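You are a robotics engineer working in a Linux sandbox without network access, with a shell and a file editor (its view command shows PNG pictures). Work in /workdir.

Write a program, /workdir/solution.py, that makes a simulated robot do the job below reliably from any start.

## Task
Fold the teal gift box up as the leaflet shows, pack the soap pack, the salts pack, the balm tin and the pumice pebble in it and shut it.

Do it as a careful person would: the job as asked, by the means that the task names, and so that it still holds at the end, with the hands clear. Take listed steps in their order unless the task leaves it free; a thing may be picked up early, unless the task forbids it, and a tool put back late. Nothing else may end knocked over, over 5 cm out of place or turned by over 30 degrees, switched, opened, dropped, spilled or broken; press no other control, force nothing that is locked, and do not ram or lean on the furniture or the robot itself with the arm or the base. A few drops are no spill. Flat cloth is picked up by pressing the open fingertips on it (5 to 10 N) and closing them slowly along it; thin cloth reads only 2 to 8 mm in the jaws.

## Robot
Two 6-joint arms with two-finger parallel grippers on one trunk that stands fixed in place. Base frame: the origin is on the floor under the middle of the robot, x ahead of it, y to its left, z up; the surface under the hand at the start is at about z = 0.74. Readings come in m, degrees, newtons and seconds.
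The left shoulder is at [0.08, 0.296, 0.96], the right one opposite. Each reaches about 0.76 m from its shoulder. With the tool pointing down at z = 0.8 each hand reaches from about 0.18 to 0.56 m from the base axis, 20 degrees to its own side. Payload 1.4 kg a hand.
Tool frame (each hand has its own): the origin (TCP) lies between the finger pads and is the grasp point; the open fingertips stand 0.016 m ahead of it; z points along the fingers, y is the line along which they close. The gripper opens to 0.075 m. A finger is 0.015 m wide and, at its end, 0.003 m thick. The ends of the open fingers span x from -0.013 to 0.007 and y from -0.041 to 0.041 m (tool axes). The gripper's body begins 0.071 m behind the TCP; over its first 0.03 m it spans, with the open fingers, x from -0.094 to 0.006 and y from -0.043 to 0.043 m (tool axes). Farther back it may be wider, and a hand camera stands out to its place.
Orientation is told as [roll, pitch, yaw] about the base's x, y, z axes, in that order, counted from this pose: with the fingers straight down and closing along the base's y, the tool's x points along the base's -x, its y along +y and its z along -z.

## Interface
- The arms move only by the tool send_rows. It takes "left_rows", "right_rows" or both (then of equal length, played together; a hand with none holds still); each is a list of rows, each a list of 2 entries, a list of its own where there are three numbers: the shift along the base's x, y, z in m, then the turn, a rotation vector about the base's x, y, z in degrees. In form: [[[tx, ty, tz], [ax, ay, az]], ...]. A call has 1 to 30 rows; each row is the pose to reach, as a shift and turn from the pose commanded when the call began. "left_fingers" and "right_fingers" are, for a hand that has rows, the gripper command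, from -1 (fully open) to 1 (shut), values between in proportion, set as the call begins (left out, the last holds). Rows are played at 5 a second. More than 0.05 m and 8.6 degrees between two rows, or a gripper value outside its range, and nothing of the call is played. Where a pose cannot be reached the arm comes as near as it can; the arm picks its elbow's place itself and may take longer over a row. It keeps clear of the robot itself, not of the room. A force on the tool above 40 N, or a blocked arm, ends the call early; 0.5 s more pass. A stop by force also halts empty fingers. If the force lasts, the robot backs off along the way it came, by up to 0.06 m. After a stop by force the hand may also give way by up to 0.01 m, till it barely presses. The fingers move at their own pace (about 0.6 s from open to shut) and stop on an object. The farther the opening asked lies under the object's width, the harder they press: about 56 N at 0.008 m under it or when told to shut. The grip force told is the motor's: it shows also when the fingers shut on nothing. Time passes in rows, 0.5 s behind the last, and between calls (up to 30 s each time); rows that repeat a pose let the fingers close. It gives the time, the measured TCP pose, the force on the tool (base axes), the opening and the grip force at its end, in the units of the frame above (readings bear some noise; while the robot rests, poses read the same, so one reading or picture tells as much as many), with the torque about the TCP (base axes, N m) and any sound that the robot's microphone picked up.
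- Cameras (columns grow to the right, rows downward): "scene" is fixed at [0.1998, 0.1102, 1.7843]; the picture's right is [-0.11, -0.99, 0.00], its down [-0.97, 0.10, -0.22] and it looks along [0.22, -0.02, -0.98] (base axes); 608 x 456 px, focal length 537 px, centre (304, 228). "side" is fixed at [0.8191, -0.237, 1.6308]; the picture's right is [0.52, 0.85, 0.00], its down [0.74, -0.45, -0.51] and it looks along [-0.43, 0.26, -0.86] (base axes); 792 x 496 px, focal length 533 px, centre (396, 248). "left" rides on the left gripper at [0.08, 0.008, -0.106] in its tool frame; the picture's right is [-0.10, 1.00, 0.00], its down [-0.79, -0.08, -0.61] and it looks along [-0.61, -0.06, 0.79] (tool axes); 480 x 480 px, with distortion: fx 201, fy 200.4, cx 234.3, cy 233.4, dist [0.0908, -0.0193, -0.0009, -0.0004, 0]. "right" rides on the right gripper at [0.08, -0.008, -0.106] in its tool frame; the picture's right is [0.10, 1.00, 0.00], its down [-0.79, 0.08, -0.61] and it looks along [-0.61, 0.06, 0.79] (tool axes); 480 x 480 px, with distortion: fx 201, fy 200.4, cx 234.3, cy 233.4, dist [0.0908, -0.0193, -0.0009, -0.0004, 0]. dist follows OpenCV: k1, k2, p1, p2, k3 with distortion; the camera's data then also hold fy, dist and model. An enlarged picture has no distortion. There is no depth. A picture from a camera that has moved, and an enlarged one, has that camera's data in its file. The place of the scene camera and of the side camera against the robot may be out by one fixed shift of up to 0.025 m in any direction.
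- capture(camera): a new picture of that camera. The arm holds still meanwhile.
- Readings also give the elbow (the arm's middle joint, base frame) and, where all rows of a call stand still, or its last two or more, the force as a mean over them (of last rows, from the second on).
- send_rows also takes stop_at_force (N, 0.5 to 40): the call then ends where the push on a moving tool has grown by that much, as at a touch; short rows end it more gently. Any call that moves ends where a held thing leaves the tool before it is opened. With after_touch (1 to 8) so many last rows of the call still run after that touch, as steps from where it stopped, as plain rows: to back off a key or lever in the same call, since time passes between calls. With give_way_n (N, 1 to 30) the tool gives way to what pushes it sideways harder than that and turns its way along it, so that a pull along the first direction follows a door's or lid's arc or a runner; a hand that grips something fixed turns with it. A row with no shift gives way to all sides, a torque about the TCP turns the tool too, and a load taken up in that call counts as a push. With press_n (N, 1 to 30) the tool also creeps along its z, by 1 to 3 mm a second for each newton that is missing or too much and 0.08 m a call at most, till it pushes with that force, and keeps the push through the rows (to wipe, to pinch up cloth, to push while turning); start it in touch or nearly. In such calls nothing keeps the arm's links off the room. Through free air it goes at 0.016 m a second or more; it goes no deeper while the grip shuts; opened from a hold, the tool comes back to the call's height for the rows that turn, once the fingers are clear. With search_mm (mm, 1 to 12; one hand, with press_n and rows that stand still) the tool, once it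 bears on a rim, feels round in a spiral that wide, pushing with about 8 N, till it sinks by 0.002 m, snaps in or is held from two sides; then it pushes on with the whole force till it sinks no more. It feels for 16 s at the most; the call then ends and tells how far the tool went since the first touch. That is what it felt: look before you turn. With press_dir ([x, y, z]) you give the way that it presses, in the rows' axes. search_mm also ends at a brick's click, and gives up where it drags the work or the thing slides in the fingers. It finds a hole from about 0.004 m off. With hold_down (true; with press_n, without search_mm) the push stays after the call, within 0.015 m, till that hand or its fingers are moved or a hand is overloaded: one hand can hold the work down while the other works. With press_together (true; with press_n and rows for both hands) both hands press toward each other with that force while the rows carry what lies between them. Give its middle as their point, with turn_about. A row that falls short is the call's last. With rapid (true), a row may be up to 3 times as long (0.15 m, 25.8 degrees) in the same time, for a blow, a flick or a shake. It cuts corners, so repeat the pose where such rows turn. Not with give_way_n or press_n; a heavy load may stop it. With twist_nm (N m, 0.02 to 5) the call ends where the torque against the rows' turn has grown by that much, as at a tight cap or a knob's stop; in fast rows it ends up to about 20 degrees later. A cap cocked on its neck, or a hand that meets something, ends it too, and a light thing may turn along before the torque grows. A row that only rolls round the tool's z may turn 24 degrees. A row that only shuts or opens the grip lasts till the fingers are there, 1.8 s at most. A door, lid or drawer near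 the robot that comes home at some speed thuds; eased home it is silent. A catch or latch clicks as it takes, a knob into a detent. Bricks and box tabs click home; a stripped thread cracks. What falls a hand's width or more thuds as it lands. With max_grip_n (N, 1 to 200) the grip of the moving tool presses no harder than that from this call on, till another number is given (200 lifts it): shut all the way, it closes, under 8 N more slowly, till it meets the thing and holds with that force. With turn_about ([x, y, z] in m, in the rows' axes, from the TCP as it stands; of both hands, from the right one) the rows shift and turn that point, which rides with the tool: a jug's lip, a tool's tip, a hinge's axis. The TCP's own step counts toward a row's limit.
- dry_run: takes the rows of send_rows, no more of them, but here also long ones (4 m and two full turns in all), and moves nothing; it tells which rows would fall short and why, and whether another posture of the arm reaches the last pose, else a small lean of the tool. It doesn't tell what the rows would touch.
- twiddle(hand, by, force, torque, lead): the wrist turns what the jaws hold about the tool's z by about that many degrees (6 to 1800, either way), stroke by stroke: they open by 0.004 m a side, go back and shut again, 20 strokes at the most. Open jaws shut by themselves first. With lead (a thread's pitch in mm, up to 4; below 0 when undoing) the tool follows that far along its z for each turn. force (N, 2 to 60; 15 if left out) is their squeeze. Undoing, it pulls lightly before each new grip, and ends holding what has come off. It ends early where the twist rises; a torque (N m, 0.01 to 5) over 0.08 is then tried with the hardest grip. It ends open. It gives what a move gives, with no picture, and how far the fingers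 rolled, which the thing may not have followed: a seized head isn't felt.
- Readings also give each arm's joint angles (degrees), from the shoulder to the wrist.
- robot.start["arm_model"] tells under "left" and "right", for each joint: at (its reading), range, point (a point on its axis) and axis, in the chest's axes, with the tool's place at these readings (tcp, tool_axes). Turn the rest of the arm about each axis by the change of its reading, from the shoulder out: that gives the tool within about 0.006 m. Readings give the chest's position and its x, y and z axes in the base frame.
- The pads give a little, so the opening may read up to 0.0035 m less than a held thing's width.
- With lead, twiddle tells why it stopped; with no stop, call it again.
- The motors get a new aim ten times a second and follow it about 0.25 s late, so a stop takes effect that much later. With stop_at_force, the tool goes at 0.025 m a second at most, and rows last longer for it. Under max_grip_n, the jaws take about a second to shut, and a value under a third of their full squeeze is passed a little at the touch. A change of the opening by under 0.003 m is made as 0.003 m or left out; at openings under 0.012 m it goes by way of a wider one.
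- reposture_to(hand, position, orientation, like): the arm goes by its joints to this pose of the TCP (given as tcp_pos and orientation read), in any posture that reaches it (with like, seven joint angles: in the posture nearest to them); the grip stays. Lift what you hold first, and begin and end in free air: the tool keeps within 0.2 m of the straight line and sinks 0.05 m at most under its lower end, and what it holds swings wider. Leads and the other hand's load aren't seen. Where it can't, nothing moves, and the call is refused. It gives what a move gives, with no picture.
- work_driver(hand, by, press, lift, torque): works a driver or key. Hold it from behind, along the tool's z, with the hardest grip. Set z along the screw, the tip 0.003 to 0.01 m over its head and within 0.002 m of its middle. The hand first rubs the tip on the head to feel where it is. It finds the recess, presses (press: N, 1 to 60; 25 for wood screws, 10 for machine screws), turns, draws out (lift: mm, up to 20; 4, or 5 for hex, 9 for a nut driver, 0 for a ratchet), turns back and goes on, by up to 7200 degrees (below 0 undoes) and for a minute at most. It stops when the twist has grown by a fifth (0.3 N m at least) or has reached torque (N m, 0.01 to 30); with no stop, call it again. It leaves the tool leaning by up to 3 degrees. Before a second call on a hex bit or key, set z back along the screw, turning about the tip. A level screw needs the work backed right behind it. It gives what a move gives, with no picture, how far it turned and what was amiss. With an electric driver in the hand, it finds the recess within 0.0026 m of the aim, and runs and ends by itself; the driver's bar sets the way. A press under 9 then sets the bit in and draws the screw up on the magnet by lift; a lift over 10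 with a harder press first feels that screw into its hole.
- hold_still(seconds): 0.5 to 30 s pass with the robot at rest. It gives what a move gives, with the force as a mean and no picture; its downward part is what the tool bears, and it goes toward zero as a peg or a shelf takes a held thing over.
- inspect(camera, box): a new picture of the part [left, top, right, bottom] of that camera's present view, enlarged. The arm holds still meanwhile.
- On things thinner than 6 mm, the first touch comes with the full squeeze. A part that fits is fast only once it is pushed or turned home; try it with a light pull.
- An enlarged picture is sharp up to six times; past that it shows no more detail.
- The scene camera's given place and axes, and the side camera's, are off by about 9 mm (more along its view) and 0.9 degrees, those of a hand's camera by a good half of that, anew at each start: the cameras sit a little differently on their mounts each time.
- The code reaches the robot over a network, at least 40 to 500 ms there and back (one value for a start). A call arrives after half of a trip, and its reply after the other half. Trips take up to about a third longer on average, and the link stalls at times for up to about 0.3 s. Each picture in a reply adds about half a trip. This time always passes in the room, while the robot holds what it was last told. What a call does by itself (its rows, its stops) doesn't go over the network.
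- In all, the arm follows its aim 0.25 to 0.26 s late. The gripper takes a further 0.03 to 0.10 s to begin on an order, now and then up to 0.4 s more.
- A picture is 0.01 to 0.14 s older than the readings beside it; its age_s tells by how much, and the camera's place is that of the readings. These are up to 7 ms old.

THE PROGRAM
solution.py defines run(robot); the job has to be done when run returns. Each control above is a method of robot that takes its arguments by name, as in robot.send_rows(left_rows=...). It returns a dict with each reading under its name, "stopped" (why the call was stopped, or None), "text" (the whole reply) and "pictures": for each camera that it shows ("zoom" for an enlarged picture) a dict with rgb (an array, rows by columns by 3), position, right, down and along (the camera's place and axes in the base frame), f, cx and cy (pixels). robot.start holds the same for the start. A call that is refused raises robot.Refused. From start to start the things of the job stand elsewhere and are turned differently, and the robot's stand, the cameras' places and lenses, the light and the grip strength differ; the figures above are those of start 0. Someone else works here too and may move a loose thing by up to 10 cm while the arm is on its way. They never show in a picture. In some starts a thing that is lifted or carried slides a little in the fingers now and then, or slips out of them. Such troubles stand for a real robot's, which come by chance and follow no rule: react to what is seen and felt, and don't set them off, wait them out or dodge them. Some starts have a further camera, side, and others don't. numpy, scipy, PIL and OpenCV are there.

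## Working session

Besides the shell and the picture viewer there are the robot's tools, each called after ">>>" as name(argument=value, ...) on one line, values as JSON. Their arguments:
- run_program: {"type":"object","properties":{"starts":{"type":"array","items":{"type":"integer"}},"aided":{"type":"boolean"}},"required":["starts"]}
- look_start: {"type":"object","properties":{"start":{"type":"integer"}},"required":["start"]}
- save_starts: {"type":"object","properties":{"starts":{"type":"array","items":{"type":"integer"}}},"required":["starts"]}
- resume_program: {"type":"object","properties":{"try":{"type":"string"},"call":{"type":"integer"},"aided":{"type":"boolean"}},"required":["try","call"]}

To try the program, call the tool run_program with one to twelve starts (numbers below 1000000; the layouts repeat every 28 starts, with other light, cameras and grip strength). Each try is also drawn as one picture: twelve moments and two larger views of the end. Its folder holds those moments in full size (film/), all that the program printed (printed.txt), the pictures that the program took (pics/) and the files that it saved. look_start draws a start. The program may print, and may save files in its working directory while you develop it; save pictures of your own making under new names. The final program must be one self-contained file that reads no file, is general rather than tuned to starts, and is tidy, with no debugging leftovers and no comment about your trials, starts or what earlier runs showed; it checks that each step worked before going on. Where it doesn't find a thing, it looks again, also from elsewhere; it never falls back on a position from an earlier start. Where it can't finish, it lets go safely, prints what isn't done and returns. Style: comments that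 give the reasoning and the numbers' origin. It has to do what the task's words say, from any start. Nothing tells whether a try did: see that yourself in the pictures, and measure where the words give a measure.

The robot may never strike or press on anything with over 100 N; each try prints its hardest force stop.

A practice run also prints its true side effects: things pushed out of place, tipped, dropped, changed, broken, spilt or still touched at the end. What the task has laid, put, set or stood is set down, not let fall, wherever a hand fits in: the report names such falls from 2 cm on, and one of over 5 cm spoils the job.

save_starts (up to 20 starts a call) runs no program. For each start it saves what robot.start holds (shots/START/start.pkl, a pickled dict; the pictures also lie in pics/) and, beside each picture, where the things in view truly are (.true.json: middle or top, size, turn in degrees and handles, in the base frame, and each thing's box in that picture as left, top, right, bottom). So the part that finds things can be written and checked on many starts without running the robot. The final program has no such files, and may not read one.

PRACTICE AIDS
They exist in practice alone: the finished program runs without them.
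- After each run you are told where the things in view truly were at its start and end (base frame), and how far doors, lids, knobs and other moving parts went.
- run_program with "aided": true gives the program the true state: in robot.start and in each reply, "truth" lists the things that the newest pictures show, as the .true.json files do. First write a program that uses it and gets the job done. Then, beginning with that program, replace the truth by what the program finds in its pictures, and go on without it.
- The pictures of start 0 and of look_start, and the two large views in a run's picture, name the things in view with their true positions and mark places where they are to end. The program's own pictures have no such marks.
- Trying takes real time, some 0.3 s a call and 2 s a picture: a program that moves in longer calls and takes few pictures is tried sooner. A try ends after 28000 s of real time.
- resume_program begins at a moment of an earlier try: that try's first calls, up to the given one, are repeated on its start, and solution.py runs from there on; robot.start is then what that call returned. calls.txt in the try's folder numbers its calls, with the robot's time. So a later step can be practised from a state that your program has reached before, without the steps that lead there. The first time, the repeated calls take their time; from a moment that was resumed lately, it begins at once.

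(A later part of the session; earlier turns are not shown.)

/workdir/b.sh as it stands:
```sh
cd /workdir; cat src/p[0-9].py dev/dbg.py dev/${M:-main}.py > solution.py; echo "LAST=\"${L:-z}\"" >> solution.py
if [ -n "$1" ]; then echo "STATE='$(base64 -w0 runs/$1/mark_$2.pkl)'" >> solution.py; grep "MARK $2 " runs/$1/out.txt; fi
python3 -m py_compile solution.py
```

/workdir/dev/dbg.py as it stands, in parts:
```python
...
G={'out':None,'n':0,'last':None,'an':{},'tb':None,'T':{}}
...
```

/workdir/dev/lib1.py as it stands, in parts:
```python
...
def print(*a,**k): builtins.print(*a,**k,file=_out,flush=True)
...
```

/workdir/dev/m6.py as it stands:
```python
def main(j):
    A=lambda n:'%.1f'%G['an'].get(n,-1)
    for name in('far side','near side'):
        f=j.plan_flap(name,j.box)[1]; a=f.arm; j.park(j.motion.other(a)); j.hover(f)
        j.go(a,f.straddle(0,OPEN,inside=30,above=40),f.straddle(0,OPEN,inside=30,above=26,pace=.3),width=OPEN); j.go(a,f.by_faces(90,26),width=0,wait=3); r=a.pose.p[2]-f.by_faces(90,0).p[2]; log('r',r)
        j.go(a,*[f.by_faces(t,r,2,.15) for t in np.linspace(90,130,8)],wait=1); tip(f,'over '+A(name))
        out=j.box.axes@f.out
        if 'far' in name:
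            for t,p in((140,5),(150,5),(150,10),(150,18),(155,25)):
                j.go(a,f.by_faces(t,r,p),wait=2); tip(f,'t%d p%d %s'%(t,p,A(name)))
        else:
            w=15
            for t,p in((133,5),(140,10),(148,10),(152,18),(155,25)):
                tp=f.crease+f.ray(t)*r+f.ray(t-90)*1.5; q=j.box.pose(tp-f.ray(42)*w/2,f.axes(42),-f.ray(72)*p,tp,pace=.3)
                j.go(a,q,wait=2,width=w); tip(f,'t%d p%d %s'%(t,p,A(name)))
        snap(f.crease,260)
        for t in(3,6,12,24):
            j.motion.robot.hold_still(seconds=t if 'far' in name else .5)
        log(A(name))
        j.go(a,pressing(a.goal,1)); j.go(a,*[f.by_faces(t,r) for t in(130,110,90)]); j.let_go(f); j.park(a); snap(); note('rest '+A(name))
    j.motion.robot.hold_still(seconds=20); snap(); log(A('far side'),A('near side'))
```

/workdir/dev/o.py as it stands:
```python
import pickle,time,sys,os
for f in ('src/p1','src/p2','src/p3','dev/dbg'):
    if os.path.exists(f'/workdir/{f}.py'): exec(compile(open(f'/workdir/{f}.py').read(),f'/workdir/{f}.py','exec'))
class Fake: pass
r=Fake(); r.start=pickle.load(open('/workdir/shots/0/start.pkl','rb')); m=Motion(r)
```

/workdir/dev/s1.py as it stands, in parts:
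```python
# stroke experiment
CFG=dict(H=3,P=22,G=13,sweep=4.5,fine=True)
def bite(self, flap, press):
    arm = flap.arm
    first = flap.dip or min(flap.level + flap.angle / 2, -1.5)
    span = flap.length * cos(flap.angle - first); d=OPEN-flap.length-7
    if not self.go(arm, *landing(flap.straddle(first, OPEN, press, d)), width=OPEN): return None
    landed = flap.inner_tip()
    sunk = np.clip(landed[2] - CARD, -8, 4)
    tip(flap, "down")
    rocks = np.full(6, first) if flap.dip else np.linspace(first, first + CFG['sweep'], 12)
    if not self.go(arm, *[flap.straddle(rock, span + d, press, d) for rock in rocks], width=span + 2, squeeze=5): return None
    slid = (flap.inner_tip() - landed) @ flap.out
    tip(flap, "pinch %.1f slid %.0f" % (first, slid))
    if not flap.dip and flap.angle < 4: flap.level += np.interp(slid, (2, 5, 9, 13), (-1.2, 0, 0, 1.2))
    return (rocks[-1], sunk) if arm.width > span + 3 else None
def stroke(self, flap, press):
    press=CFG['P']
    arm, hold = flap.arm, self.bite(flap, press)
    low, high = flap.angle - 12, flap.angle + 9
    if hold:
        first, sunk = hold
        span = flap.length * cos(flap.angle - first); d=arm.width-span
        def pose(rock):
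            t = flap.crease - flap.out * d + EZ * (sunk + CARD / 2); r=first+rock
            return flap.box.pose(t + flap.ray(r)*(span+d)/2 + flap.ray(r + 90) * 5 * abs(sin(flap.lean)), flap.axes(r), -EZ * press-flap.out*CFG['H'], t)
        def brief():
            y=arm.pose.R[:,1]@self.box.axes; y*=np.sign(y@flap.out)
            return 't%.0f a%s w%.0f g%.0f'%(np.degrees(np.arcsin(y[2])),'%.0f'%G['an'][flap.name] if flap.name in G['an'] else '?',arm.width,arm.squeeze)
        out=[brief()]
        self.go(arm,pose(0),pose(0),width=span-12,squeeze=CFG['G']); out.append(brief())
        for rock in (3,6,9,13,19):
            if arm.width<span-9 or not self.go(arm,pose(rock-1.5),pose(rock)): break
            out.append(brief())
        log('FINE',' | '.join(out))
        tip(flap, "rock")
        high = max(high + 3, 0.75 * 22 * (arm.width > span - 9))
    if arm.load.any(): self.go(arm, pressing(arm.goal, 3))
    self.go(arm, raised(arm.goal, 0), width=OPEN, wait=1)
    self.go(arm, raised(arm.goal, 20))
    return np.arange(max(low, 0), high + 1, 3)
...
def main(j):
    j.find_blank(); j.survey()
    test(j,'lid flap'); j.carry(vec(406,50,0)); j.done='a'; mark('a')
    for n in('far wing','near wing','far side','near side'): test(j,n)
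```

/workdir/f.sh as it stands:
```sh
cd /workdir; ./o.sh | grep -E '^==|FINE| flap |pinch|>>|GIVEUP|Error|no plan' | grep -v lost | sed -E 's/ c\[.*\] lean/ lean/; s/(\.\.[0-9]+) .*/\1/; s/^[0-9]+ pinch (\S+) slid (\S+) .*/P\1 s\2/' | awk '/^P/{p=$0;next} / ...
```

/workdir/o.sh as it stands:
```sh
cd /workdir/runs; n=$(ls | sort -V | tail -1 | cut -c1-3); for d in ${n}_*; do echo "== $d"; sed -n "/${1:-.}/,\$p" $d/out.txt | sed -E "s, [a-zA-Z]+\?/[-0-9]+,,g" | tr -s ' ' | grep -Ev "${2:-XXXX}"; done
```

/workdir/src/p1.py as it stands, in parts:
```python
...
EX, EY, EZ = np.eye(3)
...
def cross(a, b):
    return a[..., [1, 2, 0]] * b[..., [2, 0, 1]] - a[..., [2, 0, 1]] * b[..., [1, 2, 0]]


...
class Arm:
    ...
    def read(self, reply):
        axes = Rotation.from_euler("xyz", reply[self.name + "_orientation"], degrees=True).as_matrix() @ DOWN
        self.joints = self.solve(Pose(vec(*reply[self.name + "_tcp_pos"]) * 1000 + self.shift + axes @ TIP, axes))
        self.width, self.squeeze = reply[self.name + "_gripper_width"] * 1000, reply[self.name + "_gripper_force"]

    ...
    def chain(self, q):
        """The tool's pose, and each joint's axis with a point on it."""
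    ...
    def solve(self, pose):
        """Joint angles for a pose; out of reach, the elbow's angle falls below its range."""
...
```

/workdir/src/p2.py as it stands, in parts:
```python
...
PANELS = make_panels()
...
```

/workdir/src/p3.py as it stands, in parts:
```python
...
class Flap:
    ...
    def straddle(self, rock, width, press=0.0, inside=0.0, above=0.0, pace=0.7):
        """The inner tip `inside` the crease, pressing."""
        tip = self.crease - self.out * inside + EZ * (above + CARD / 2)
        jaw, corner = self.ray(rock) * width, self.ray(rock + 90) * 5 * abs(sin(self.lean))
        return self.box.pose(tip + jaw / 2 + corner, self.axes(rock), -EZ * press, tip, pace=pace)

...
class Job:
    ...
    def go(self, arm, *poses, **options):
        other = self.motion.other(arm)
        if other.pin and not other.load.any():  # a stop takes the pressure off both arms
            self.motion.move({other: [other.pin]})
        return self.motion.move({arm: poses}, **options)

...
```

```bash
cd /workdir; cat > dev/w2.py <<'E'
exec(open('/workdir/dev/o.py').read())
import re
for d in sys.argv[1:]:
    names={}
    for l in open(f'/workdir/runs/{d}/out.txt'):
        mm=re.match(r'(\d+) flap (\w+ \w+) ',l)
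        if mm: names[int(mm[1])]=mm[2]
    line=''; last=None
    for l in open(f'/workdir/runs/{d}/track.txt'):
        w=l.split()
        if w[0] not in('bite','stroke') or float(w[3])<10:
            if line: print(line); line=''
            continue
        n=int(w[1]); name=names[max(k for k in names if k<n)]
        a=m.left if w[2]=='1' else m.right; v=np.array(w[4:],float).reshape(4,6)
        q=v[0]+v[2]; tau=np.radians(v[1]-v[2]+a.DROOP-a.STICKING*v[3])*a.STIFFNESS
        pose,axes,pts=a.chain(q); J=np.hstack([cross(axes,pose.p-pts)/1000,axes]); F=np.linalg.solve(J,tau)
        out=PANELS[name].out
        if not line: line='%s %s '%(n,name)
        line+='|H%.0f P%.0f M%.1f '%(-F[:3]@out,-F[2],F[3:]@cross(out,EZ))
E
python3 dev/w2.py 081_start1 081_start22 081_start3 | cut -c1-150
```

```text
20 lid flap |H1 P23 M1.0 |H4 P22 M1.8 |H5 P22 M1.5 |H6 P22 M1.7 |H7 P22 M1.9 |H8 P22 M2.1 |H5 P22 M1.4 |H1 P22 M0.4 
36 lid flap |H1 P20 M1.0 |H4 P20 M1.7 |H7 P22 M2.3 
61 far wing |H-6 P21 M-1.1 |H-4 P19 M-0.7 |H10 P20 M2.2 |H4 P20 M0.6 |H-5 P20 M-1.6 |H1 P20 M-0.0 |H4 P20 M0.4 |H-3 P20 M-1.3 
78 near wing |H9 P29 M2.8 |H4 P23 M1.8 |H12 P21 M3.1 |H4 P18 M1.1 |H9 P19 M2.3 |H7 P19 M1.9 |H3 P18 M0.7 |H9 P18 M2.3 
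91 near wing |H6 P26 M2.4 |H4 P22 M1.8 |H12 P22 M3.2 |H9 P21 M2.4 |H9 P21 M2.3 |H9 P21 M2.3 |H11 P22 M2.8 |H9 P22 M2.2 
108 far side |H-11 P23 M-1.8 |H3 P21 M1.6 |H23 P21 M6.2 |H-10 P21 M-2.7 |H-3 P21 M-0.6 |H2 P21 M0.7 |H1 P21 M0.2 |H1 P22 M0.4 
125 near side |H10 P27 M2.9 |H5 P21 M1.8 |H12 P21 M2.9 |H10 P19 M2.6 |H9 P20 M2.3 |H11 P20 M2.8 |H13 P20 M3.3 |H13 P21 M3.2 
20 lid flap |H-1 P23 M0.7 |H3 P21 M1.4 |H4 P21 M1.1 |H6 P21 M1.5 |H6 P21 M1.5 |H7 P21 M1.7 |H4 P21 M1.0 |H3 P21 M0.9 
36 lid flap |H1 P20 M0.9 |H2 P20 M1.2 |H3 P21 M1.3 
63 far wing |H-9 P22 M-1.5 |H-1 P20 M0.4 |H9 P20 M2.2 |H2 P21 M0.3 |H1 P21 M-0.1 |H-7 P21 M-2.0 |H-5 P21 M-1.4 
75 far wing |H-14 P22 M-2.8 |H-3 P20 M-0.1 |H8 P21 M1.8 |H-7 P21 M-2.1 |H-1 P21 M-0.5 |H-6 P22 M-1.7 |H-3 P22 M-0.9 
87 far wing |H-2 P21 M0.2 |H-1 P21 M0.3 |H11 P21 M2.7 |H-0 P22 M-0.1 |H-7 P22 M-1.7 |H-3 P22 M-0.6 
98 far wing |H-11 P22 M-2.0 |H-0 P20 M0.5 |H5 P21 M1.1 |H-6 P21 M-1.7 |H-8 P22 M-2.0 |H-3 P22 M-0.5 
113 far side |H-9 P22 M-1.3 |H-8 P21 M-1.5 |H2 P20 M0.3 |H-5 P21 M-1.4 |H-7 P21 M-1.9 |H-2 P20 M-0.6 |H-4 P21 M-1.2 |H-5 P22 M-1.4 
126 far side |H2 P21 M1.3 |H-4 P21 M-0.4 |H16 P21 M4.0 |H6 P22 M1.5 |H0 P22 M0.1 |H-3 P22 M-0.7 |H-2 P22 M-0.4 |H-4 P21 M-1.1 
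20 lid flap |H-3 P26 M-0.2 |H1 P21 M0.9 |H2 P21 M0.4 |H3 P20 M0.6 |H4 P20 M0.8 |H4 P20 M0.9 |H3 P20 M0.7 |H3 P20 M0.6 
36 lid flap |H1 P20 M0.7 |H0 P19 M0.5 |H2 P21 M1.0 
59 far wing |H-4 P22 M-0.4 |H4 P21 M1.6 |H20 P21 M5.0 |H7 P21 M1.4 |H4 P21 M0.6 |H3 P21 M0.4 |H-3 P22 M-1.1 |H7 P22 M1.7 
72 far wing |H9 P21 M2.9 |H7 P21 M2.4 |H28 P21 M7.0 |H7 P21 M1.5 |H1 P23 M0.2 
82 far wing |H1 P22 M0.9 |H8 P21 M2.7 |H15 P21 M3.6 |H7 P21 M1.4 |H-2 P22 M-0.7 |H4 P22 M0.9 
93 far wing |H9 P22 M2.9 |H4 P21 M1.5 |H28 P21 M7.0 |H1 P22 M-0.1 |H-1 P22 M-0.4 
107 far side |H-33 P24 M-7.9 |H-2 P21 M-0.3 |H17 P20 M3.7 |H-11 P21 M-3.5 |H-6 P21 M-2.1 |H-8 P21 M-2.8 |H6 P20 M0.9 |H-5 P21 M-1.8 
120 far side |H-8 P22 M-1.5 |H-2 P22 M-0.3 |H-7 P22 M-2.1 |H-0 P22 M-0.5 |H-4 P22 M-1.6 |H2 P22 M0.2 |H0 P22 M-0.4 |H1 P22 M-0.1 
137 near side |H6 P22 M2.6 |H5 P22 M2.3 |H8 P23 M2.3 |H9 P21 M2.7 |H8 P21 M2.3 |H9 P21 M2.5 |H10 P22 M2.8 |H12 P22 M3.3 
```

```bash
cd /workdir && python3 - <<'E'
s=open('dev/s1.py').read()
s=s.replace("""    if not flap.dip and flap.angle < 4: flap.level += np.interp(slid, (2, 5, 9, 13), (-1.2, 0, 0, 1.2))
""","""    if not flap.dip and arm.width > span + 3:
        d=arm.width-span; rocks=(-2,-4,-6,-6,-6,-4.5,-3,-1.5)
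        self.go(arm, *[flap.straddle(rock, span + d, press, d) for rock in rocks])
    if not flap.dip and flap.angle < 4: flap.level += np.interp(slid, (1, 4, 12, 16), (-1, 0, 0, 1))
""")
s=s.replace("'t%.0f a%s w%.0f g%.0f'","'%.1f/%s w%.0f g%.0f'").replace("'%.0f'%G['an']","'%.1f'%G['an']").replace("(3,6,9,13,19)","(4,7,10,14,20)")
s=s.replace("for n in('far wing','near wing','far side','near side')","for n in('far wing','far side')")
open('dev/s1.py','w').write(s)
E
M=s1 ./b.sh
```

```text
(no output)
```

>>> run_program(starts=[1,3,9,22], aided=true)

```text
start 1: the program ran to its end; ended at 202 s after 129 calls; force stops 0; side effects: none; picture: runs/082_start1/film.png
truly, at the start (base frame, m): teal gift box middle [0.384, 0.113, 0.741], turned -164.0 degrees; soap pack middle [0.346, 0.401, 0.751], turned 178.0 degrees; teal gift box inside top [0.385, 0.111, 0.743], turned -164.0 degrees; salts pack middle [0.466, -0.288, 0.751], turned 3.0 degrees; balm tin middle [0.368, -0.315, 0.75], turned -84.0 degrees; pumice pebble middle [0.448, 0.451, 0.751], turned -122.0 degrees; teal gift box right back ear middle [0.295, -0.033, 0.741], turned to 0.0 degrees (shut 90.0, open 0.0); teal gift box right lid wing middle [0.336, -0.14, 0.741], turned to 0.0 degrees (shut 90.0, open 0.0); teal gift box wall top middle [0.345, 0.25, 0.741], turned to -0.0 degrees (shut 90.0, open 0.0); teal gift box front wall middle [0.353, 0.224, 0.741], turned to -0.0 degrees (shut 90.0, open 0.0); teal gift box inner wall middle [0.338, 0.276, 0.741], turned to 0.0 degrees (shut 90.0, open 0.0); teal gift box right front ear middle [0.232, 0.191, 0.741], turned to -0.0 degrees (shut 90.0, open 0.0); teal gift box right side middle [0.263, 0.078, 0.741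], turned to 0.0 degrees (shut 90.0, open 0.0); teal gift box back wall middle [0.416, 0.001, 0.741], turned to -0.0 degrees (shut 90.0, open 0.0); teal gift box left front ear middle [0.473, 0.26, 0.741], turned to -0.0 degrees (shut 90.0, open 0.0); teal gift box lid middle [0.446, -0.105, 0.741], turned to 0.0 degrees (shut 90.0, open 0.0)
truly, at the end (base frame, m): teal gift box middle [0.395, 0.055, 0.742], turned 179.0 degrees; soap pack middle [0.346, 0.401, 0.751], turned 178.0 degrees; teal gift box inside top [0.395, 0.053, 0.743], turned 179.0 degrees; salts pack middle [0.465, -0.302, 0.751], turned -2.0 degrees; balm tin middle [0.368, -0.315, 0.75], turned -84.0 degrees; pumice pebble middle [0.448, 0.451, 0.751], turned -122.0 degrees; teal gift box left side middle [0.52, 0.053, 0.742], turned to 0.0 degrees (shut 90.0, open 0.0); teal gift box left front ear middle [0.522, 0.17, 0.742], turned to 0.0 degrees (shut 90.0, open 0.0); teal gift box front wall middle [0.397, 0.17, 0.742], turned to 0.0 degrees (shut 90.0, open 0.0); teal gift box wall top middle [0.397, 0.198, 0.742], turned to 0.0 degrees (shut 90.0, open 0.0); teal gift box inner wall middle [0.398, 0.225, 0.742], turned to 0.0 degrees (shut 90.0, open 0.0); teal gift box left back ear middle [0.518, -0.063, 0.742], turned to 0.0 degrees (shut 90.0, open 0.0); teal gift box back wall middle [0.393, -0.061, 0.742], turned to -0.0 degrees (shut 90.0, open 0.0); gift box leaflet middle [0.742, 0.109, 0.873], turned -78.0 degrees; teal gift box right side middle [0.269, 0.057, 0.742], turned to 0.0 degrees (shut 90.0, open 0.0); teal gift box right front ear middle [0.271, 0.174, 0.742], turned to 0.0 degrees (shut 90.0, open 0.0)
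truly, parts that move: teal gift box right back ear turns from 90 (shut) to 0 (open) degrees: 0 at the start, 0 to 0 on the way, 0 at the end; teal gift box right lid wing turns from 90 (shut) to 0 (open) degrees: 0 at the start, 0 to 0.1 on the way, 0.1 at the end; teal gift box wall top turns from 90 (shut) to 0 (open) degrees: -0 at the start, -0 to -0 on the way, 0 at the end; teal gift box front wall turns from 90 (shut) to 0 (open) degrees: -0 at the start, -0 to -0 on the way, 0 at the end; teal gift box inner wall turns from 90 (shut) to 0 (open) degrees: 0 at the start, 0 to 0 on the way, 0 at the end; teal gift box right front ear turns from 90 (shut) to 0 (open) degrees: -0 at the start, -0 to -0 on the way, 0 at the end; teal gift box right side turns from 90 (shut) to 0 (open) degrees: 0 at the start, 0 to 0 on the way, 0 at the end; teal gift box back wall turns from 90 (shut) to 0 (open) degrees: -0 at the start, -0.1 to 0.3 on the way, -0 at the end

start 3: the program ran to its end; ended at 212 s after 135 calls; force stops 0; side effects: none; picture: runs/082_start3/film.png
truly, at the start (base frame, m): teal gift box middle [0.45, 0.032, 0.741], turned 160.0 degrees; soap pack middle [0.411, 0.302, 0.751], turned -107.0 degrees; teal gift box inside top [0.449, 0.031, 0.743], turned 160.0 degrees; salts pack middle [0.565, -0.362, 0.751], turned -66.0 degrees; balm tin middle [0.365, -0.398, 0.75], turned 103.0 degrees; pumice pebble middle [0.524, 0.317, 0.751], turned 170.0 degrees; teal gift box right side middle [0.332, 0.075, 0.741], turned to 0.0 degrees (shut 90.0, open 0.0); teal gift box right front ear middle [0.372, 0.186, 0.741], turned to -0.0 degrees (shut 90.0, open 0.0); teal gift box right lid wing middle [0.262, -0.144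, 0.741], turned to 0.0 degrees (shut 90.0, open 0.0); teal gift box lid middle [0.372, -0.18, 0.741], turned to 0.0 degrees (shut 90.0, open 0.0); teal gift box right back ear middle [0.292, -0.033, 0.741], turned to 0.0 degrees (shut 90.0, open 0.0); teal gift box lid flap middle [0.336, -0.28, 0.741], turned to 0.0 degrees (shut 90.0, open 0.0); teal gift box back wall middle [0.41, -0.076, 0.741], turned to -0.0 degrees (shut 90.0, open 0.0); teal gift box front wall middle [0.49, 0.141, 0.741], turned to -0.0 degrees (shut 90.0, open 0.0); teal gift box wall top middle [0.499, 0.167, 0.741], turned to -0.0 degrees (shut 90.0, open 0.0); teal gift box inner wall middle [0.508, 0.192, 0.741], turned to 0.0 degrees (shut 90.0, open 0.0)
truly, at the end (base frame, m): teal gift box middle [0.382, 0.055, 0.742], turned 180.0 degrees; soap pack middle [0.411, 0.302, 0.751], turned -107.0 degrees; teal gift box inside top [0.382, 0.053, 0.743], turned 180.0 degrees; salts pack middle [0.565, -0.362, 0.751], turned -66.0 degrees; balm tin middle [0.365, -0.398, 0.75], turned 103.0 degrees; pumice pebble middle [0.524, 0.317, 0.751], turned 170.0 degrees; teal gift box left side middle [0.507, 0.054, 0.742], turned to 0.0 degrees (shut 90.0, open 0.0); teal gift box left front ear middle [0.508, 0.171, 0.742], turned to 0.0 degrees (shut 90.0, open 0.0); teal gift box front wall middle [0.383, 0.17, 0.742], turned to 0.2 degrees (shut 90.0, open 0.0); teal gift box wall top middle [0.383, 0.198, 0.742], turned to -0.0 degrees (shut 90.0, open 0.0); teal gift box inner wall middle [0.383, 0.225, 0.742], turned to -0.0 degrees (shut 90.0, open 0.0); teal gift box left back ear middle [0.506, -0.062, 0.742], turned to 0.0 degrees (shut 90.0, open 0.0); teal gift box back wall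 middle [0.381, -0.061, 0.741], turned to -0.0 degrees (shut 90.0, open 0.0); teal gift box right side middle [0.256, 0.056, 0.742], turned to 0.2 degrees (shut 90.0, open 0.0); teal gift box right front ear middle [0.257, 0.173, 0.742], turned to 0.0 degrees (shut 90.0, open 0.0); teal gift box left lid wing middle [0.496, -0.176, 0.742], turned to 1.1 degrees (shut 90.0, open 0.0)
truly, parts that move: teal gift box right side turns from 90 (shut) to 0 (open) degrees: 0 at the start, 0 to 0.2 on the way, 0.2 at the end; teal gift box right front ear turns from 90 (shut) to 0 (open) degrees: -0 at the start, -0 to -0 on the way, 0 at the end; teal gift box right lid wing turns from 90 (shut) to 0 (open) degrees: 0 at the start, 0 to 0.1 on the way, 0.1 at the end; teal gift box lid turns from 90 (shut) to 0 (open) degrees: 0 at the start, -0.1 to 0.2 on the way, 0.1 at the end; teal gift box right back ear turns from 90 (shut) to 0 (open) degrees: 0 at the start, 0 to 0 on the way, 0 at the end; teal gift box lid flap turns from 90 (shut) to 0 (open) degrees: 0 at the start, 0 to 88.6 on the way, 50 at the end; teal gift box back wall turns from 90 (shut) to 0 (open) degrees: -0 at the start, -0.2 to 0.1 on the way, -0 at the end; teal gift box front wall turns from 90 (shut) to 0 (open) degrees: -0 at the start, -0 to 0.2 on the way, 0.2 at the end

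start 9: the program ran to its end; ended at 188 s after 127 calls; force stops 0; side effects: none; picture: runs/082_start9/film.png
truly, at the start (base frame, m): teal gift box middle [0.494, 0.104, 0.741], turned -171.0 degrees; soap pack middle [0.357, 0.398, 0.751], turned -63.0 degrees; teal gift box inside top [0.494, 0.103, 0.743], turned -171.0 degrees; salts pack middle [0.543, -0.38, 0.751], turned -123.0 degrees; balm tin middle [0.4, -0.339, 0.75], turned 57.0 degrees; pumice pebble middle [0.58, 0.391, 0.751], turned -110.0 degrees; teal gift box right front ear middle [0.351, 0.2, 0.741], turned to -0.0 degrees (shut 90.0, open 0.0); teal gift box right back ear middle [0.389, -0.03, 0.741], turned to 0.0 degrees (shut 90.0, open 0.0); teal gift box right lid wing middle [0.417, -0.141, 0.741], turned to 0.0 degrees (shut 90.0, open 0.0); teal gift box right side middle [0.37, 0.084, 0.741], turned to 0.0 degrees (shut 90.0, open 0.0); teal gift box front wall middle [0.475, 0.219, 0.741], turned to -0.0 degrees (shut 90.0, open 0.0); teal gift box wall top middle [0.471, 0.246, 0.741], turned to -0.0 degrees (shut 90.0, open 0.0); teal gift box inner wall middle [0.467, 0.272, 0.741], turned to 0.0 degrees (shut 90.0, open 0.0); teal gift box back wall middle [0.513, -0.01, 0.741], turned to -0.0 degrees (shut 90.0, open 0.0); teal gift box lid middle [0.531, -0.119, 0.741], turned to 0.0 degrees (shut 90.0, open 0.0); teal gift box left front ear middle [0.599, 0.24, 0.741], turned to -0.0 degrees (shut 90.0, open 0.0)
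truly, at the end (base frame, m): teal gift box middle [0.399, 0.056, 0.742], turned -180.0 degrees; soap pack middle [0.357, 0.398, 0.751], turned -63.0 degrees; teal gift box inside top [0.399, 0.054, 0.743], turned -180.0 degrees; salts pack middle [0.543, -0.38, 0.751], turned -123.0 degrees; balm tin middle [0.4, -0.339, 0.75], turned 57.0 degrees; pumice pebble middle [0.58, 0.391, 0.751], turned -110.0 degrees; teal gift box left front ear middle [0.523, 0.174, 0.742], turned to 0.1 degrees (shut 90.0, open 0.0); teal gift box left side middle [0.524, 0.057, 0.742], turned to 0.3 degrees (shut 90.0, open 0.0); teal gift box front wall middle [0.398, 0.172, 0.742], turned to 0.0 degrees (shut 90.0, open 0.0); teal gift box wall top middle [0.398, 0.199, 0.742], turned to 0.0 degrees (shut 90.0, open 0.0); teal gift box inner wall middle [0.398, 0.226, 0.742], turned to 0.0 degrees (shut 90.0, open 0.0); teal gift box left back ear middle [0.525, -0.058, 0.742], turned to 0.2 degrees (shut 90.0, open 0.0); teal gift box back wall middle [0.399, -0.06, 0.742], turned to 0.0 degrees (shut 90.0, open 0.0); teal gift box right front ear middle [0.272, 0.173, 0.742], turned to 0.0 degrees (shut 90.0, open 0.0); teal gift box right side middle [0.273, 0.055, 0.742], turned to 1.2 degrees (shut 90.0, open 0.0); gift box leaflet middle [0.786, 0.134, 0.873], turned -82.0 degrees
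truly, parts that move: teal gift box right front ear turns from 90 (shut) to 0 (open) degrees: -0 at the start, -0 to -0 on the way, 0 at the end; teal gift box right back ear turns from 90 (shut) to 0 (open) degrees: 0 at the start, 0 to 0 on the way, 0 at the end; teal gift box right lid wing turns from 90 (shut) to 0 (open) degrees: 0 at the start, 0 to 2.3 on the way, 1.3 at the end; teal gift box right side turns from 90 (shut) to 0 (open) degrees: 0 at the start, 0 to 1.5 on the way, 1.2 at the end; teal gift box front wall turns from 90 (shut) to 0 (open) degrees: -0 at the start, -0 to -0 on the way, 0 at the end; teal gift box wall top turns from 90 (shut) to 0 (open) degrees: -0 at the start, -0 to -0 on the way, 0 at the end; teal gift box inner wall turns from 90 (shut) to 0 (open) degrees: 0 at the start, 0 to 0 on the way, 0 at the end; teal gift box back wall turns from 90 (shut) to 0 (open) degrees: -0 at the start, -0.6 to 0.1 on the way, 0 at the end

start 22: the program ran to its end; ended at 211 s after 130 calls; force stops 0; side effects: none; picture: runs/082_start22/film.png
truly, at the start (base frame, m): teal gift box middle [0.43, 0.069, 0.741], turned -173.0 degrees; soap pack middle [0.377, 0.339, 0.751], turned -71.0 degrees; teal gift box inside top [0.43, 0.067, 0.743], turned -173.0 degrees; salts pack middle [0.491, -0.369, 0.751], turned -45.0 degrees; balm tin middle [0.377, -0.358, 0.75], turned -64.0 degrees; pumice pebble middle [0.473, 0.397, 0.751], turned 128.0 degrees; teal gift box right front ear middle [0.29, 0.169, 0.741], turned to -0.0 degrees (shut 90.0, open 0.0); teal gift box right side middle [0.305, 0.053, 0.741], turned to 0.0 degrees (shut 90.0, open 0.0); teal gift box front wall middle [0.415, 0.184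, 0.741], turned to -0.0 degrees (shut 90.0, open 0.0); teal gift box wall top middle [0.411, 0.211, 0.741], turned to -0.0 degrees (shut 90.0, open 0.0); teal gift box right back ear middle [0.32, -0.061, 0.741], turned to 0.0 degrees (shut 90.0, open 0.0); teal gift box inner wall middle [0.408, 0.238, 0.741], turned to 0.0 degrees (shut 90.0, open 0.0); teal gift box right lid wing middle [0.344, -0.173, 0.741], turned to 0.0 degrees (shut 90.0, open 0.0); teal gift box back wall middle [0.445, -0.046, 0.741], turned to -0.0 degrees (shut 90.0, open 0.0); teal gift box left front ear middle [0.539, 0.202, 0.741], turned to -0.0 degrees (shut 90.0, open 0.0); teal gift box lid middle [0.459, -0.155, 0.741], turned to 0.0 degrees (shut 90.0, open 0.0)
truly, at the end (base frame, m): teal gift box middle [0.399, 0.058, 0.742], turned 178.0 degrees; soap pack middle [0.377, 0.339, 0.751], turned -71.0 degrees; teal gift box inside top [0.399, 0.057, 0.743], turned 178.0 degrees; salts pack middle [0.491, -0.369, 0.751], turned -45.0 degrees; balm tin middle [0.377, -0.358, 0.75], turned -64.0 degrees; pumice pebble middle [0.473, 0.397, 0.751], turned 128.0 degrees; teal gift box left front ear middle [0.528, 0.172, 0.742], turned to 0.0 degrees (shut 90.0, open 0.0); teal gift box left side middle [0.525, 0.055, 0.742], turned to 0.4 degrees (shut 90.0, open 0.0); teal gift box front wall middle [0.403, 0.174, 0.742], turned to 0.0 degrees (shut 90.0, open 0.0); teal gift box wall top middle [0.403, 0.202, 0.742], turned to -0.0 degrees (shut 90.0, open 0.0); teal gift box inner wall middle [0.404, 0.228, 0.742], turned to -0.0 degrees (shut 90.0, open 0.0); teal gift box left back ear middle [0.521, -0.06, 0.742], turned to 0.0 degrees (shut 90.0, open 0.0); teal gift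 box back wall middle [0.396, -0.057, 0.741], turned to -0.0 degrees (shut 90.0, open 0.0); teal gift box right front ear middle [0.277, 0.179, 0.742], turned to -0.0 degrees (shut 90.0, open 0.0); teal gift box right side middle [0.274, 0.062, 0.742], turned to 0.6 degrees (shut 90.0, open 0.0); gift box leaflet middle [0.796, 0.033, 0.873], turned -91.0 degrees
truly, parts that move: teal gift box right front ear turns from 90 (shut) to 0 (open) degrees: -0 at the start, -0 to -0 on the way, -0 at the end; teal gift box right side turns from 90 (shut) to 0 (open) degrees: 0 at the start, 0 to 0.6 on the way, 0.6 at the end; teal gift box front wall turns from 90 (shut) to 0 (open) degrees: -0 at the start, -0 to -0 on the way, 0 at the end; teal gift box wall top turns from 90 (shut) to 0 (open) degrees: -0 at the start, -0 to -0 on the way, -0 at the end; teal gift box right back ear turns from 90 (shut) to 0 (open) degrees: 0 at the start, 0 to 0 on the way, 0 at the end; teal gift box inner wall turns from 90 (shut) to 0 (open) degrees: 0 at the start, 0 to 0 on the way, -0 at the end; teal gift box right lid wing turns from 90 (shut) to 0 (open) degrees: 0 at the start, 0 to 0.7 on the way, 0.7 at the end; teal gift box back wall turns from 90 (shut) to 0 (open) degrees: -0 at the start, -0.1 to -0 on the way, -0 at the end
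```

```bash
cd /workdir && ./f.sh
```

```text
== 082_start1
19 flap lid flap right lean 0 0..60
P-4.7 s3  -1.2/2.6 w49 g12 | -1.1/3.0 w49 g15 | 1.0/5.7 w49 g15 | 3.8/9.5 w49 g14 | 6.6/13.2 w48 g12 | 10.6/18.3 w48 g11 | 16.8/26.2 w48 g15
33 flap lid flap right lean 0 0..60
61 flap far wing right lean 0 0..60
P-4.7 s6  0.4/5.5 w51 g11 | -2.0/3.2 w50 g16 | 1.9/8.6 w50 g15 | 4.9/12.5 w50 g14 | 7.7/16.1 w50 g12 | 11.5/21.1 w49 g10 | 16.1/5.3 w27 g0
P-2.7 s-0  0.6/9.7 w50 g11 | -2.8/6.1 w50 g12 | 1.6/12.2 w50 g10 | 4.5/16.0 w50 g9 | 7.3/19.9 w50 g8 | 11.3/25.2 w49 g14 | 16.9/32.6 w48 g9
93 flap far side left lean 0 0..60
P-4.4 s12  -1.3/0.1 w51 g0 | -2.3/-0.0 w50 g11 | 0.9/4.0 w50 g10 | 3.9/7.1 w50 g8 | 5.6/0.3 w35 g0
== 082_start22
19 flap lid flap right lean 0 0..60
P-4.7 s5  -1.4/1.6 w55 g7 | -1.5/1.7 w55 g15 | 1.4/6.1 w55 g14 | 4.1/10.1 w55 g12 | 6.8/14.2 w55 g12 | 10.7/19.7 w54 g9 | 16.7/28.5 w53 g12
33 flap lid flap right lean 0 0..60
57 flap far wing right lean 0 0..60
P-3.1 s5  0.5/4.3 w48 g9 | -1.8/1.8 w46 g12 | 1.9/6.4 w46 g11 | 4.5/9.8 w46 g10 | 7.6/13.6 w46 g10 | 10.4/0.2 w29 g0
98 flap far side left lean -6 0..60
== 082_start3
19 flap lid flap right lean 0 0..55
P-4.7 s4  -0.1/3.4 w56 g4 | -0.5/3.0 w55 g13 | 2.7/7.5 w55 g12 | 5.3/11.3 w55 g11 | 8.8/16.3 w55 g9 | 12.4/21.6 w54 g15 | 18.0/29.9 w53 g10
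33 flap lid flap right lean 0 0..55
61 flap far wing right lean 0 0..60
P-4.5 s13  -0.1/0.1 w42 g0 | -1.7/-0.2 w28 g0
P-3.8 s7  0.5/4.9 w48 g11 | -2.2/2.2 w45 g9 | 1.9/7.3 w45 g8 | 4.5/10.4 w45 g17 | 7.6/13.8 w44 g15 | 10.3/0.1 w27 g0
103 flap far side left lean 0 0..60
== 082_start9
19 flap lid flap right lean 12 0..60
P-4.7 s3  -1.5/1.6 w48 g5 | -1.3/2.0 w47 g10 | 1.0/5.1 w47 g9 | 3.8/8.6 w47 g8 | 6.5/12.1 w46 g8 | 10.6/16.8 w44 g14 | 16.7/24.1 w44 g10
33 flap lid flap right lean 6 0..55
61 flap far wing right lean 0 0..60
P-4.7 s14  -0.8/0.1 w42 g0 | -2.2/-0.3 w29 g0
P-3.9 s6  -0.0/4.5 w43 g13 | -3.0/1.9 w43 g14 | 1.2/6.8 w43 g13 | 4.3/10.4 w43 g13 | 6.9/13.3 w43 g11 | 10.7/17.8 w43 g10 | 16.4/24.4 w42 g8
96 flap far side left lean -12 0..55
```

```bash
cd /workdir; python3 - <<'E'
s=open('dev/s1.py').read()
a=s.index("    if not flap.dip and arm.width > span + 3:"); b=s.index("    if not flap.dip and flap.angle < 4")
s=s[:a]+s[b:]
s=s.replace("(1, 4, 12, 16), (-1, 0, 0, 1)","(1, 4, 9, 15), (-1, 0, 0, 1)").replace("CFG=dict(H=3,P=22,G=13","CFG=dict(H=4,P=23,G=18")
open('dev/s1.py','w').write(s)
E
M=s1 ./b.sh
```

```text
(no output)
```

>>> run_program(starts=[3,9,22], aided=true)

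```text
start 3: the program ran to its end; ended at 235 s after 154 calls; force stops 0; side effects: none; picture: runs/083_start3/film.png
truly, at the start (base frame, m): teal gift box middle [0.45, 0.032, 0.741], turned 160.0 degrees; soap pack middle [0.411, 0.302, 0.751], turned -107.0 degrees; teal gift box inside top [0.449, 0.031, 0.743], turned 160.0 degrees; salts pack middle [0.565, -0.362, 0.751], turned -66.0 degrees; balm tin middle [0.365, -0.398, 0.75], turned 103.0 degrees; pumice pebble middle [0.524, 0.317, 0.751], turned 170.0 degrees; teal gift box right side middle [0.332, 0.075, 0.741], turned to 0.0 degrees (shut 90.0, open 0.0); teal gift box right front ear middle [0.372, 0.186, 0.741], turned to -0.0 degrees (shut 90.0, open 0.0); teal gift box right lid wing middle [0.262, -0.144, 0.741], turned to 0.0 degrees (shut 90.0, open 0.0); teal gift box lid middle [0.372, -0.18, 0.741], turned to 0.0 degrees (shut 90.0, open 0.0); teal gift box right back ear middle [0.292, -0.033, 0.741], turned to 0.0 degrees (shut 90.0, open 0.0); teal gift box lid flap middle [0.336, -0.28, 0.741], turned to 0.0 degrees (shut 90.0, open 0.0); teal gift box back wall middle [0.41, -0.076, 0.741], turned to -0.0 degrees (shut 90.0, open 0.0); teal gift box front wall middle [0.49, 0.141, 0.741], turned to -0.0 degrees (shut 90.0, open 0.0); teal gift box wall top middle [0.499, 0.167, 0.741], turned to -0.0 degrees (shut 90.0, open 0.0); teal gift box inner wall middle [0.508, 0.192, 0.741], turned to 0.0 degrees (shut 90.0, open 0.0)
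truly, at the end (base frame, m): teal gift box middle [0.352, 0.046, 0.742], turned -172.0 degrees; soap pack middle [0.398, 0.305, 0.751], turned -124.0 degrees; teal gift box inside top [0.352, 0.044, 0.743], turned -172.0 degrees; salts pack middle [0.565, -0.362, 0.751], turned -66.0 degrees; balm tin middle [0.365, -0.398, 0.75], turned 103.0 degrees; pumice pebble middle [0.524, 0.317, 0.751], turned 170.0 degrees; teal gift box left front ear middle [0.46, 0.179, 0.743], turned to 0.0 degrees (shut 90.0, open 0.0); teal gift box left side middle [0.476, 0.063, 0.743], turned to 4.2 degrees (shut 90.0, open 0.0); teal gift box front wall middle [0.336, 0.161, 0.742], turned to 0.0 degrees (shut 90.0, open 0.0); teal gift box wall top middle [0.332, 0.188, 0.742], turned to -0.0 degrees (shut 90.0, open 0.0); teal gift box inner wall middle [0.329, 0.214, 0.742], turned to -0.0 degrees (shut 90.0, open 0.0); teal gift box left back ear middle [0.492, -0.051, 0.743], turned to 0.0 degrees (shut 90.0, open 0.0); teal gift box back wall middle [0.368, -0.069, 0.741], turned to -0.0 degrees (shut 90.0, open 0.0); teal gift box right front ear middle [0.212, 0.145, 0.742], turned to 0.0 degrees (shut 90.0, open 0.0); teal gift box right side middle [0.228, 0.029, 0.742], turned to 0.0 degrees (shut 90.0, open 0.0); teal gift box left lid wing middle [0.498, -0.166, 0.742], turned to 0.1 degrees (shut 90.0, open 0.0)
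truly, parts that move: teal gift box right side turns from 90 (shut) to 0 (open) degrees: 0 at the start, 0 to 0 on the way, 0 at the end; teal gift box right front ear turns from 90 (shut) to 0 (open) degrees: -0 at the start, -0 to -0 on the way, 0 at the end; teal gift box right lid wing turns from 90 (shut) to 0 (open) degrees: 0 at the start, 0 to 0 on the way, 0 at the end; teal gift box lid turns from 90 (shut) to 0 (open) degrees: 0 at the start, 0 to 0.1 on the way, 0 at the end; teal gift box right back ear turns from 90 (shut) to 0 (open) degrees: 0 at the start, 0 to 0 on the way, 0 at the end; teal gift box lid flap turns from 90 (shut) to 0 (open) degrees: 0 at the start, 0 to 88.7 on the way, 49.6 at the end; teal gift box back wall turns from 90 (shut) to 0 (open) degrees: -0 at the start, -0.1 to -0 on the way, -0 at the end; teal gift box front wall turns from 90 (shut) to 0 (open) degrees: -0 at the start, -0 to -0 on the way, 0 at the end

start 9: the program ran to its end; ended at 192 s after 129 calls; force stops 0; side effects: none; picture: runs/083_start9/film.png
truly, at the start (base frame, m): teal gift box middle [0.494, 0.104, 0.741], turned -171.0 degrees; soap pack middle [0.357, 0.398, 0.751], turned -63.0 degrees; teal gift box inside top [0.494, 0.103, 0.743], turned -171.0 degrees; salts pack middle [0.543, -0.38, 0.751], turned -123.0 degrees; balm tin middle [0.4, -0.339, 0.75], turned 57.0 degrees; pumice pebble middle [0.58, 0.391, 0.751], turned -110.0 degrees; teal gift box right front ear middle [0.351, 0.2, 0.741], turned to -0.0 degrees (shut 90.0, open 0.0); teal gift box right back ear middle [0.389, -0.03, 0.741], turned to 0.0 degrees (shut 90.0, open 0.0); teal gift box right lid wing middle [0.417, -0.141, 0.741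], turned to 0.0 degrees (shut 90.0, open 0.0); teal gift box right side middle [0.37, 0.084, 0.741], turned to 0.0 degrees (shut 90.0, open 0.0); teal gift box front wall middle [0.475, 0.219, 0.741], turned to -0.0 degrees (shut 90.0, open 0.0); teal gift box wall top middle [0.471, 0.246, 0.741], turned to -0.0 degrees (shut 90.0, open 0.0); teal gift box inner wall middle [0.467, 0.272, 0.741], turned to 0.0 degrees (shut 90.0, open 0.0); teal gift box back wall middle [0.513, -0.01, 0.741], turned to -0.0 degrees (shut 90.0, open 0.0); teal gift box lid middle [0.531, -0.119, 0.741], turned to 0.0 degrees (shut 90.0, open 0.0); teal gift box left front ear middle [0.599, 0.24, 0.741], turned to -0.0 degrees (shut 90.0, open 0.0)
truly, at the end (base frame, m): teal gift box middle [0.392, 0.055, 0.742], turned -178.0 degrees; soap pack middle [0.357, 0.398, 0.751], turned -63.0 degrees; teal gift box inside top [0.392, 0.053, 0.743], turned -178.0 degrees; salts pack middle [0.543, -0.38, 0.751], turned -123.0 degrees; balm tin middle [0.4, -0.339, 0.75], turned 57.0 degrees; pumice pebble middle [0.58, 0.391, 0.751], turned -110.0 degrees; teal gift box left front ear middle [0.514, 0.176, 0.746], turned to 0.0 degrees (shut 90.0, open 0.0); teal gift box left side middle [0.517, 0.058, 0.746], turned to 9.8 degrees (shut 90.0, open 0.0); teal gift box front wall middle [0.389, 0.17, 0.742], turned to 0.1 degrees (shut 90.0, open 0.0); teal gift box wall top middle [0.388, 0.198, 0.742], turned to -0.0 degrees (shut 90.0, open 0.0); teal gift box inner wall middle [0.387, 0.225, 0.742], turned to -0.0 degrees (shut 90.0, open 0.0); teal gift box left back ear middle [0.521, -0.057, 0.746], turned to 0.0 degrees (shut 90.0, open 0.0); teal gift box back wall middle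 [0.396, -0.061, 0.741], turned to -0.0 degrees (shut 90.0, open 0.0); teal gift box right front ear middle [0.263, 0.168, 0.742], turned to -0.0 degrees (shut 90.0, open 0.0); teal gift box right side middle [0.267, 0.051, 0.742], turned to 1.2 degrees (shut 90.0, open 0.0); gift box leaflet middle [0.786, 0.134, 0.873], turned -82.0 degrees
truly, parts that move: teal gift box right front ear turns from 90 (shut) to 0 (open) degrees: -0 at the start, -0 to -0 on the way, -0 at the end; teal gift box right back ear turns from 90 (shut) to 0 (open) degrees: 0 at the start, 0 to 0 on the way, 0 at the end; teal gift box right lid wing turns from 90 (shut) to 0 (open) degrees: 0 at the start, 0 to 1.5 on the way, 1.4 at the end; teal gift box right side turns from 90 (shut) to 0 (open) degrees: 0 at the start, 0 to 1.4 on the way, 1.2 at the end; teal gift box front wall turns from 90 (shut) to 0 (open) degrees: -0 at the start, -0 to 0.1 on the way, 0.1 at the end; teal gift box wall top turns from 90 (shut) to 0 (open) degrees: -0 at the start, -0 to -0 on the way, -0 at the end; teal gift box inner wall turns from 90 (shut) to 0 (open) degrees: 0 at the start, 0 to 0 on the way, -0 at the end; teal gift box back wall turns from 90 (shut) to 0 (open) degrees: -0 at the start, -0.1 to -0 on the way, -0 at the end

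start 22: the program ran to its end; ended at 251 s after 158 calls; force stops 0; side effects: none; picture: runs/083_start22/film.png
truly, at the start (base frame, m): teal gift box middle [0.43, 0.069, 0.741], turned -173.0 degrees; soap pack middle [0.377, 0.339, 0.751], turned -71.0 degrees; teal gift box inside top [0.43, 0.067, 0.743], turned -173.0 degrees; salts pack middle [0.491, -0.369, 0.751], turned -45.0 degrees; balm tin middle [0.377, -0.358, 0.75], turned -64.0 degrees; pumice pebble middle [0.473, 0.397, 0.751], turned 128.0 degrees; teal gift box right front ear middle [0.29, 0.169, 0.741], turned to -0.0 degrees (shut 90.0, open 0.0); teal gift box right side middle [0.305, 0.053, 0.741], turned to 0.0 degrees (shut 90.0, open 0.0); teal gift box front wall middle [0.415, 0.184, 0.741], turned to -0.0 degrees (shut 90.0, open 0.0); teal gift box wall top middle [0.411, 0.211, 0.741], turned to -0.0 degrees (shut 90.0, open 0.0); teal gift box right back ear middle [0.32, -0.061, 0.741], turned to 0.0 degrees (shut 90.0, open 0.0); teal gift box inner wall middle [0.408, 0.238, 0.741], turned to 0.0 degrees (shut 90.0, open 0.0); teal gift box right lid wing middle [0.344, -0.173, 0.741], turned to 0.0 degrees (shut 90.0, open 0.0); teal gift box back wall middle [0.445, -0.046, 0.741], turned to -0.0 degrees (shut 90.0, open 0.0); teal gift box left front ear middle [0.539, 0.202, 0.741], turned to -0.0 degrees (shut 90.0, open 0.0); teal gift box lid middle [0.459, -0.155, 0.741], turned to 0.0 degrees (shut 90.0, open 0.0)
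truly, at the end (base frame, m): teal gift box middle [0.363, 0.05, 0.742], turned -175.0 degrees; soap pack middle [0.377, 0.339, 0.751], turned -71.0 degrees; teal gift box inside top [0.363, 0.048, 0.743], turned -175.0 degrees; salts pack middle [0.491, -0.369, 0.751], turned -45.0 degrees; balm tin middle [0.377, -0.358, 0.75], turned -64.0 degrees; pumice pebble middle [0.473, 0.397, 0.751], turned 128.0 degrees; teal gift box left front ear middle [0.479, 0.177, 0.744], turned to 0.0 degrees (shut 90.0, open 0.0); teal gift box left side middle [0.488, 0.06, 0.744], turned to 5.2 degrees (shut 90.0, open 0.0); teal gift box front wall middle [0.354, 0.165, 0.742], turned to 0.0 degrees (shut 90.0, open 0.0); teal gift box wall top middle [0.352, 0.192, 0.742], turned to -0.0 degrees (shut 90.0, open 0.0); teal gift box inner wall middle [0.349, 0.219, 0.742], turned to -0.0 degrees (shut 90.0, open 0.0); teal gift box left back ear middle [0.498, -0.055, 0.744], turned to 0.0 degrees (shut 90.0, open 0.0); teal gift box back wall middle [0.373, -0.066, 0.742], turned to -0.0 degrees (shut 90.0, open 0.0); teal gift box right front ear middle [0.229, 0.157, 0.742], turned to 0.0 degrees (shut 90.0, open 0.0); teal gift box right side middle [0.238, 0.04, 0.742], turned to 0.3 degrees (shut 90.0, open 0.0); teal gift box left lid wing middle [0.497, -0.169, 0.742], turned to 0.1 degrees (shut 90.0, open 0.0)
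truly, parts that move: teal gift box right front ear turns from 90 (shut) to 0 (open) degrees: -0 at the start, -0 to 0.1 on the way, 0 at the end; teal gift box right side turns from 90 (shut) to 0 (open) degrees: 0 at the start, 0 to 0.4 on the way, 0.3 at the end; teal gift box front wall turns from 90 (shut) to 0 (open) degrees: -0 at the start, -0 to -0 on the way, 0 at the end; teal gift box wall top turns from 90 (shut) to 0 (open) degrees: -0 at the start, -0 to -0 on the way, -0 at the end; teal gift box right back ear turns from 90 (shut) to 0 (open) degrees: 0 at the start, 0 to 0 on the way, 0 at the end; teal gift box inner wall turns from 90 (shut) to 0 (open) degrees: 0 at the start, 0 to 0 on the way, -0 at the end; teal gift box right lid wing turns from 90 (shut) to 0 (open) degrees: 0 at the start, 0 to 0.4 on the way, 0.4 at the end; teal gift box back wall turns from 90 (shut) to 0 (open) degrees: -0 at the start, -0.1 to -0 on the way, -0 at the end
```

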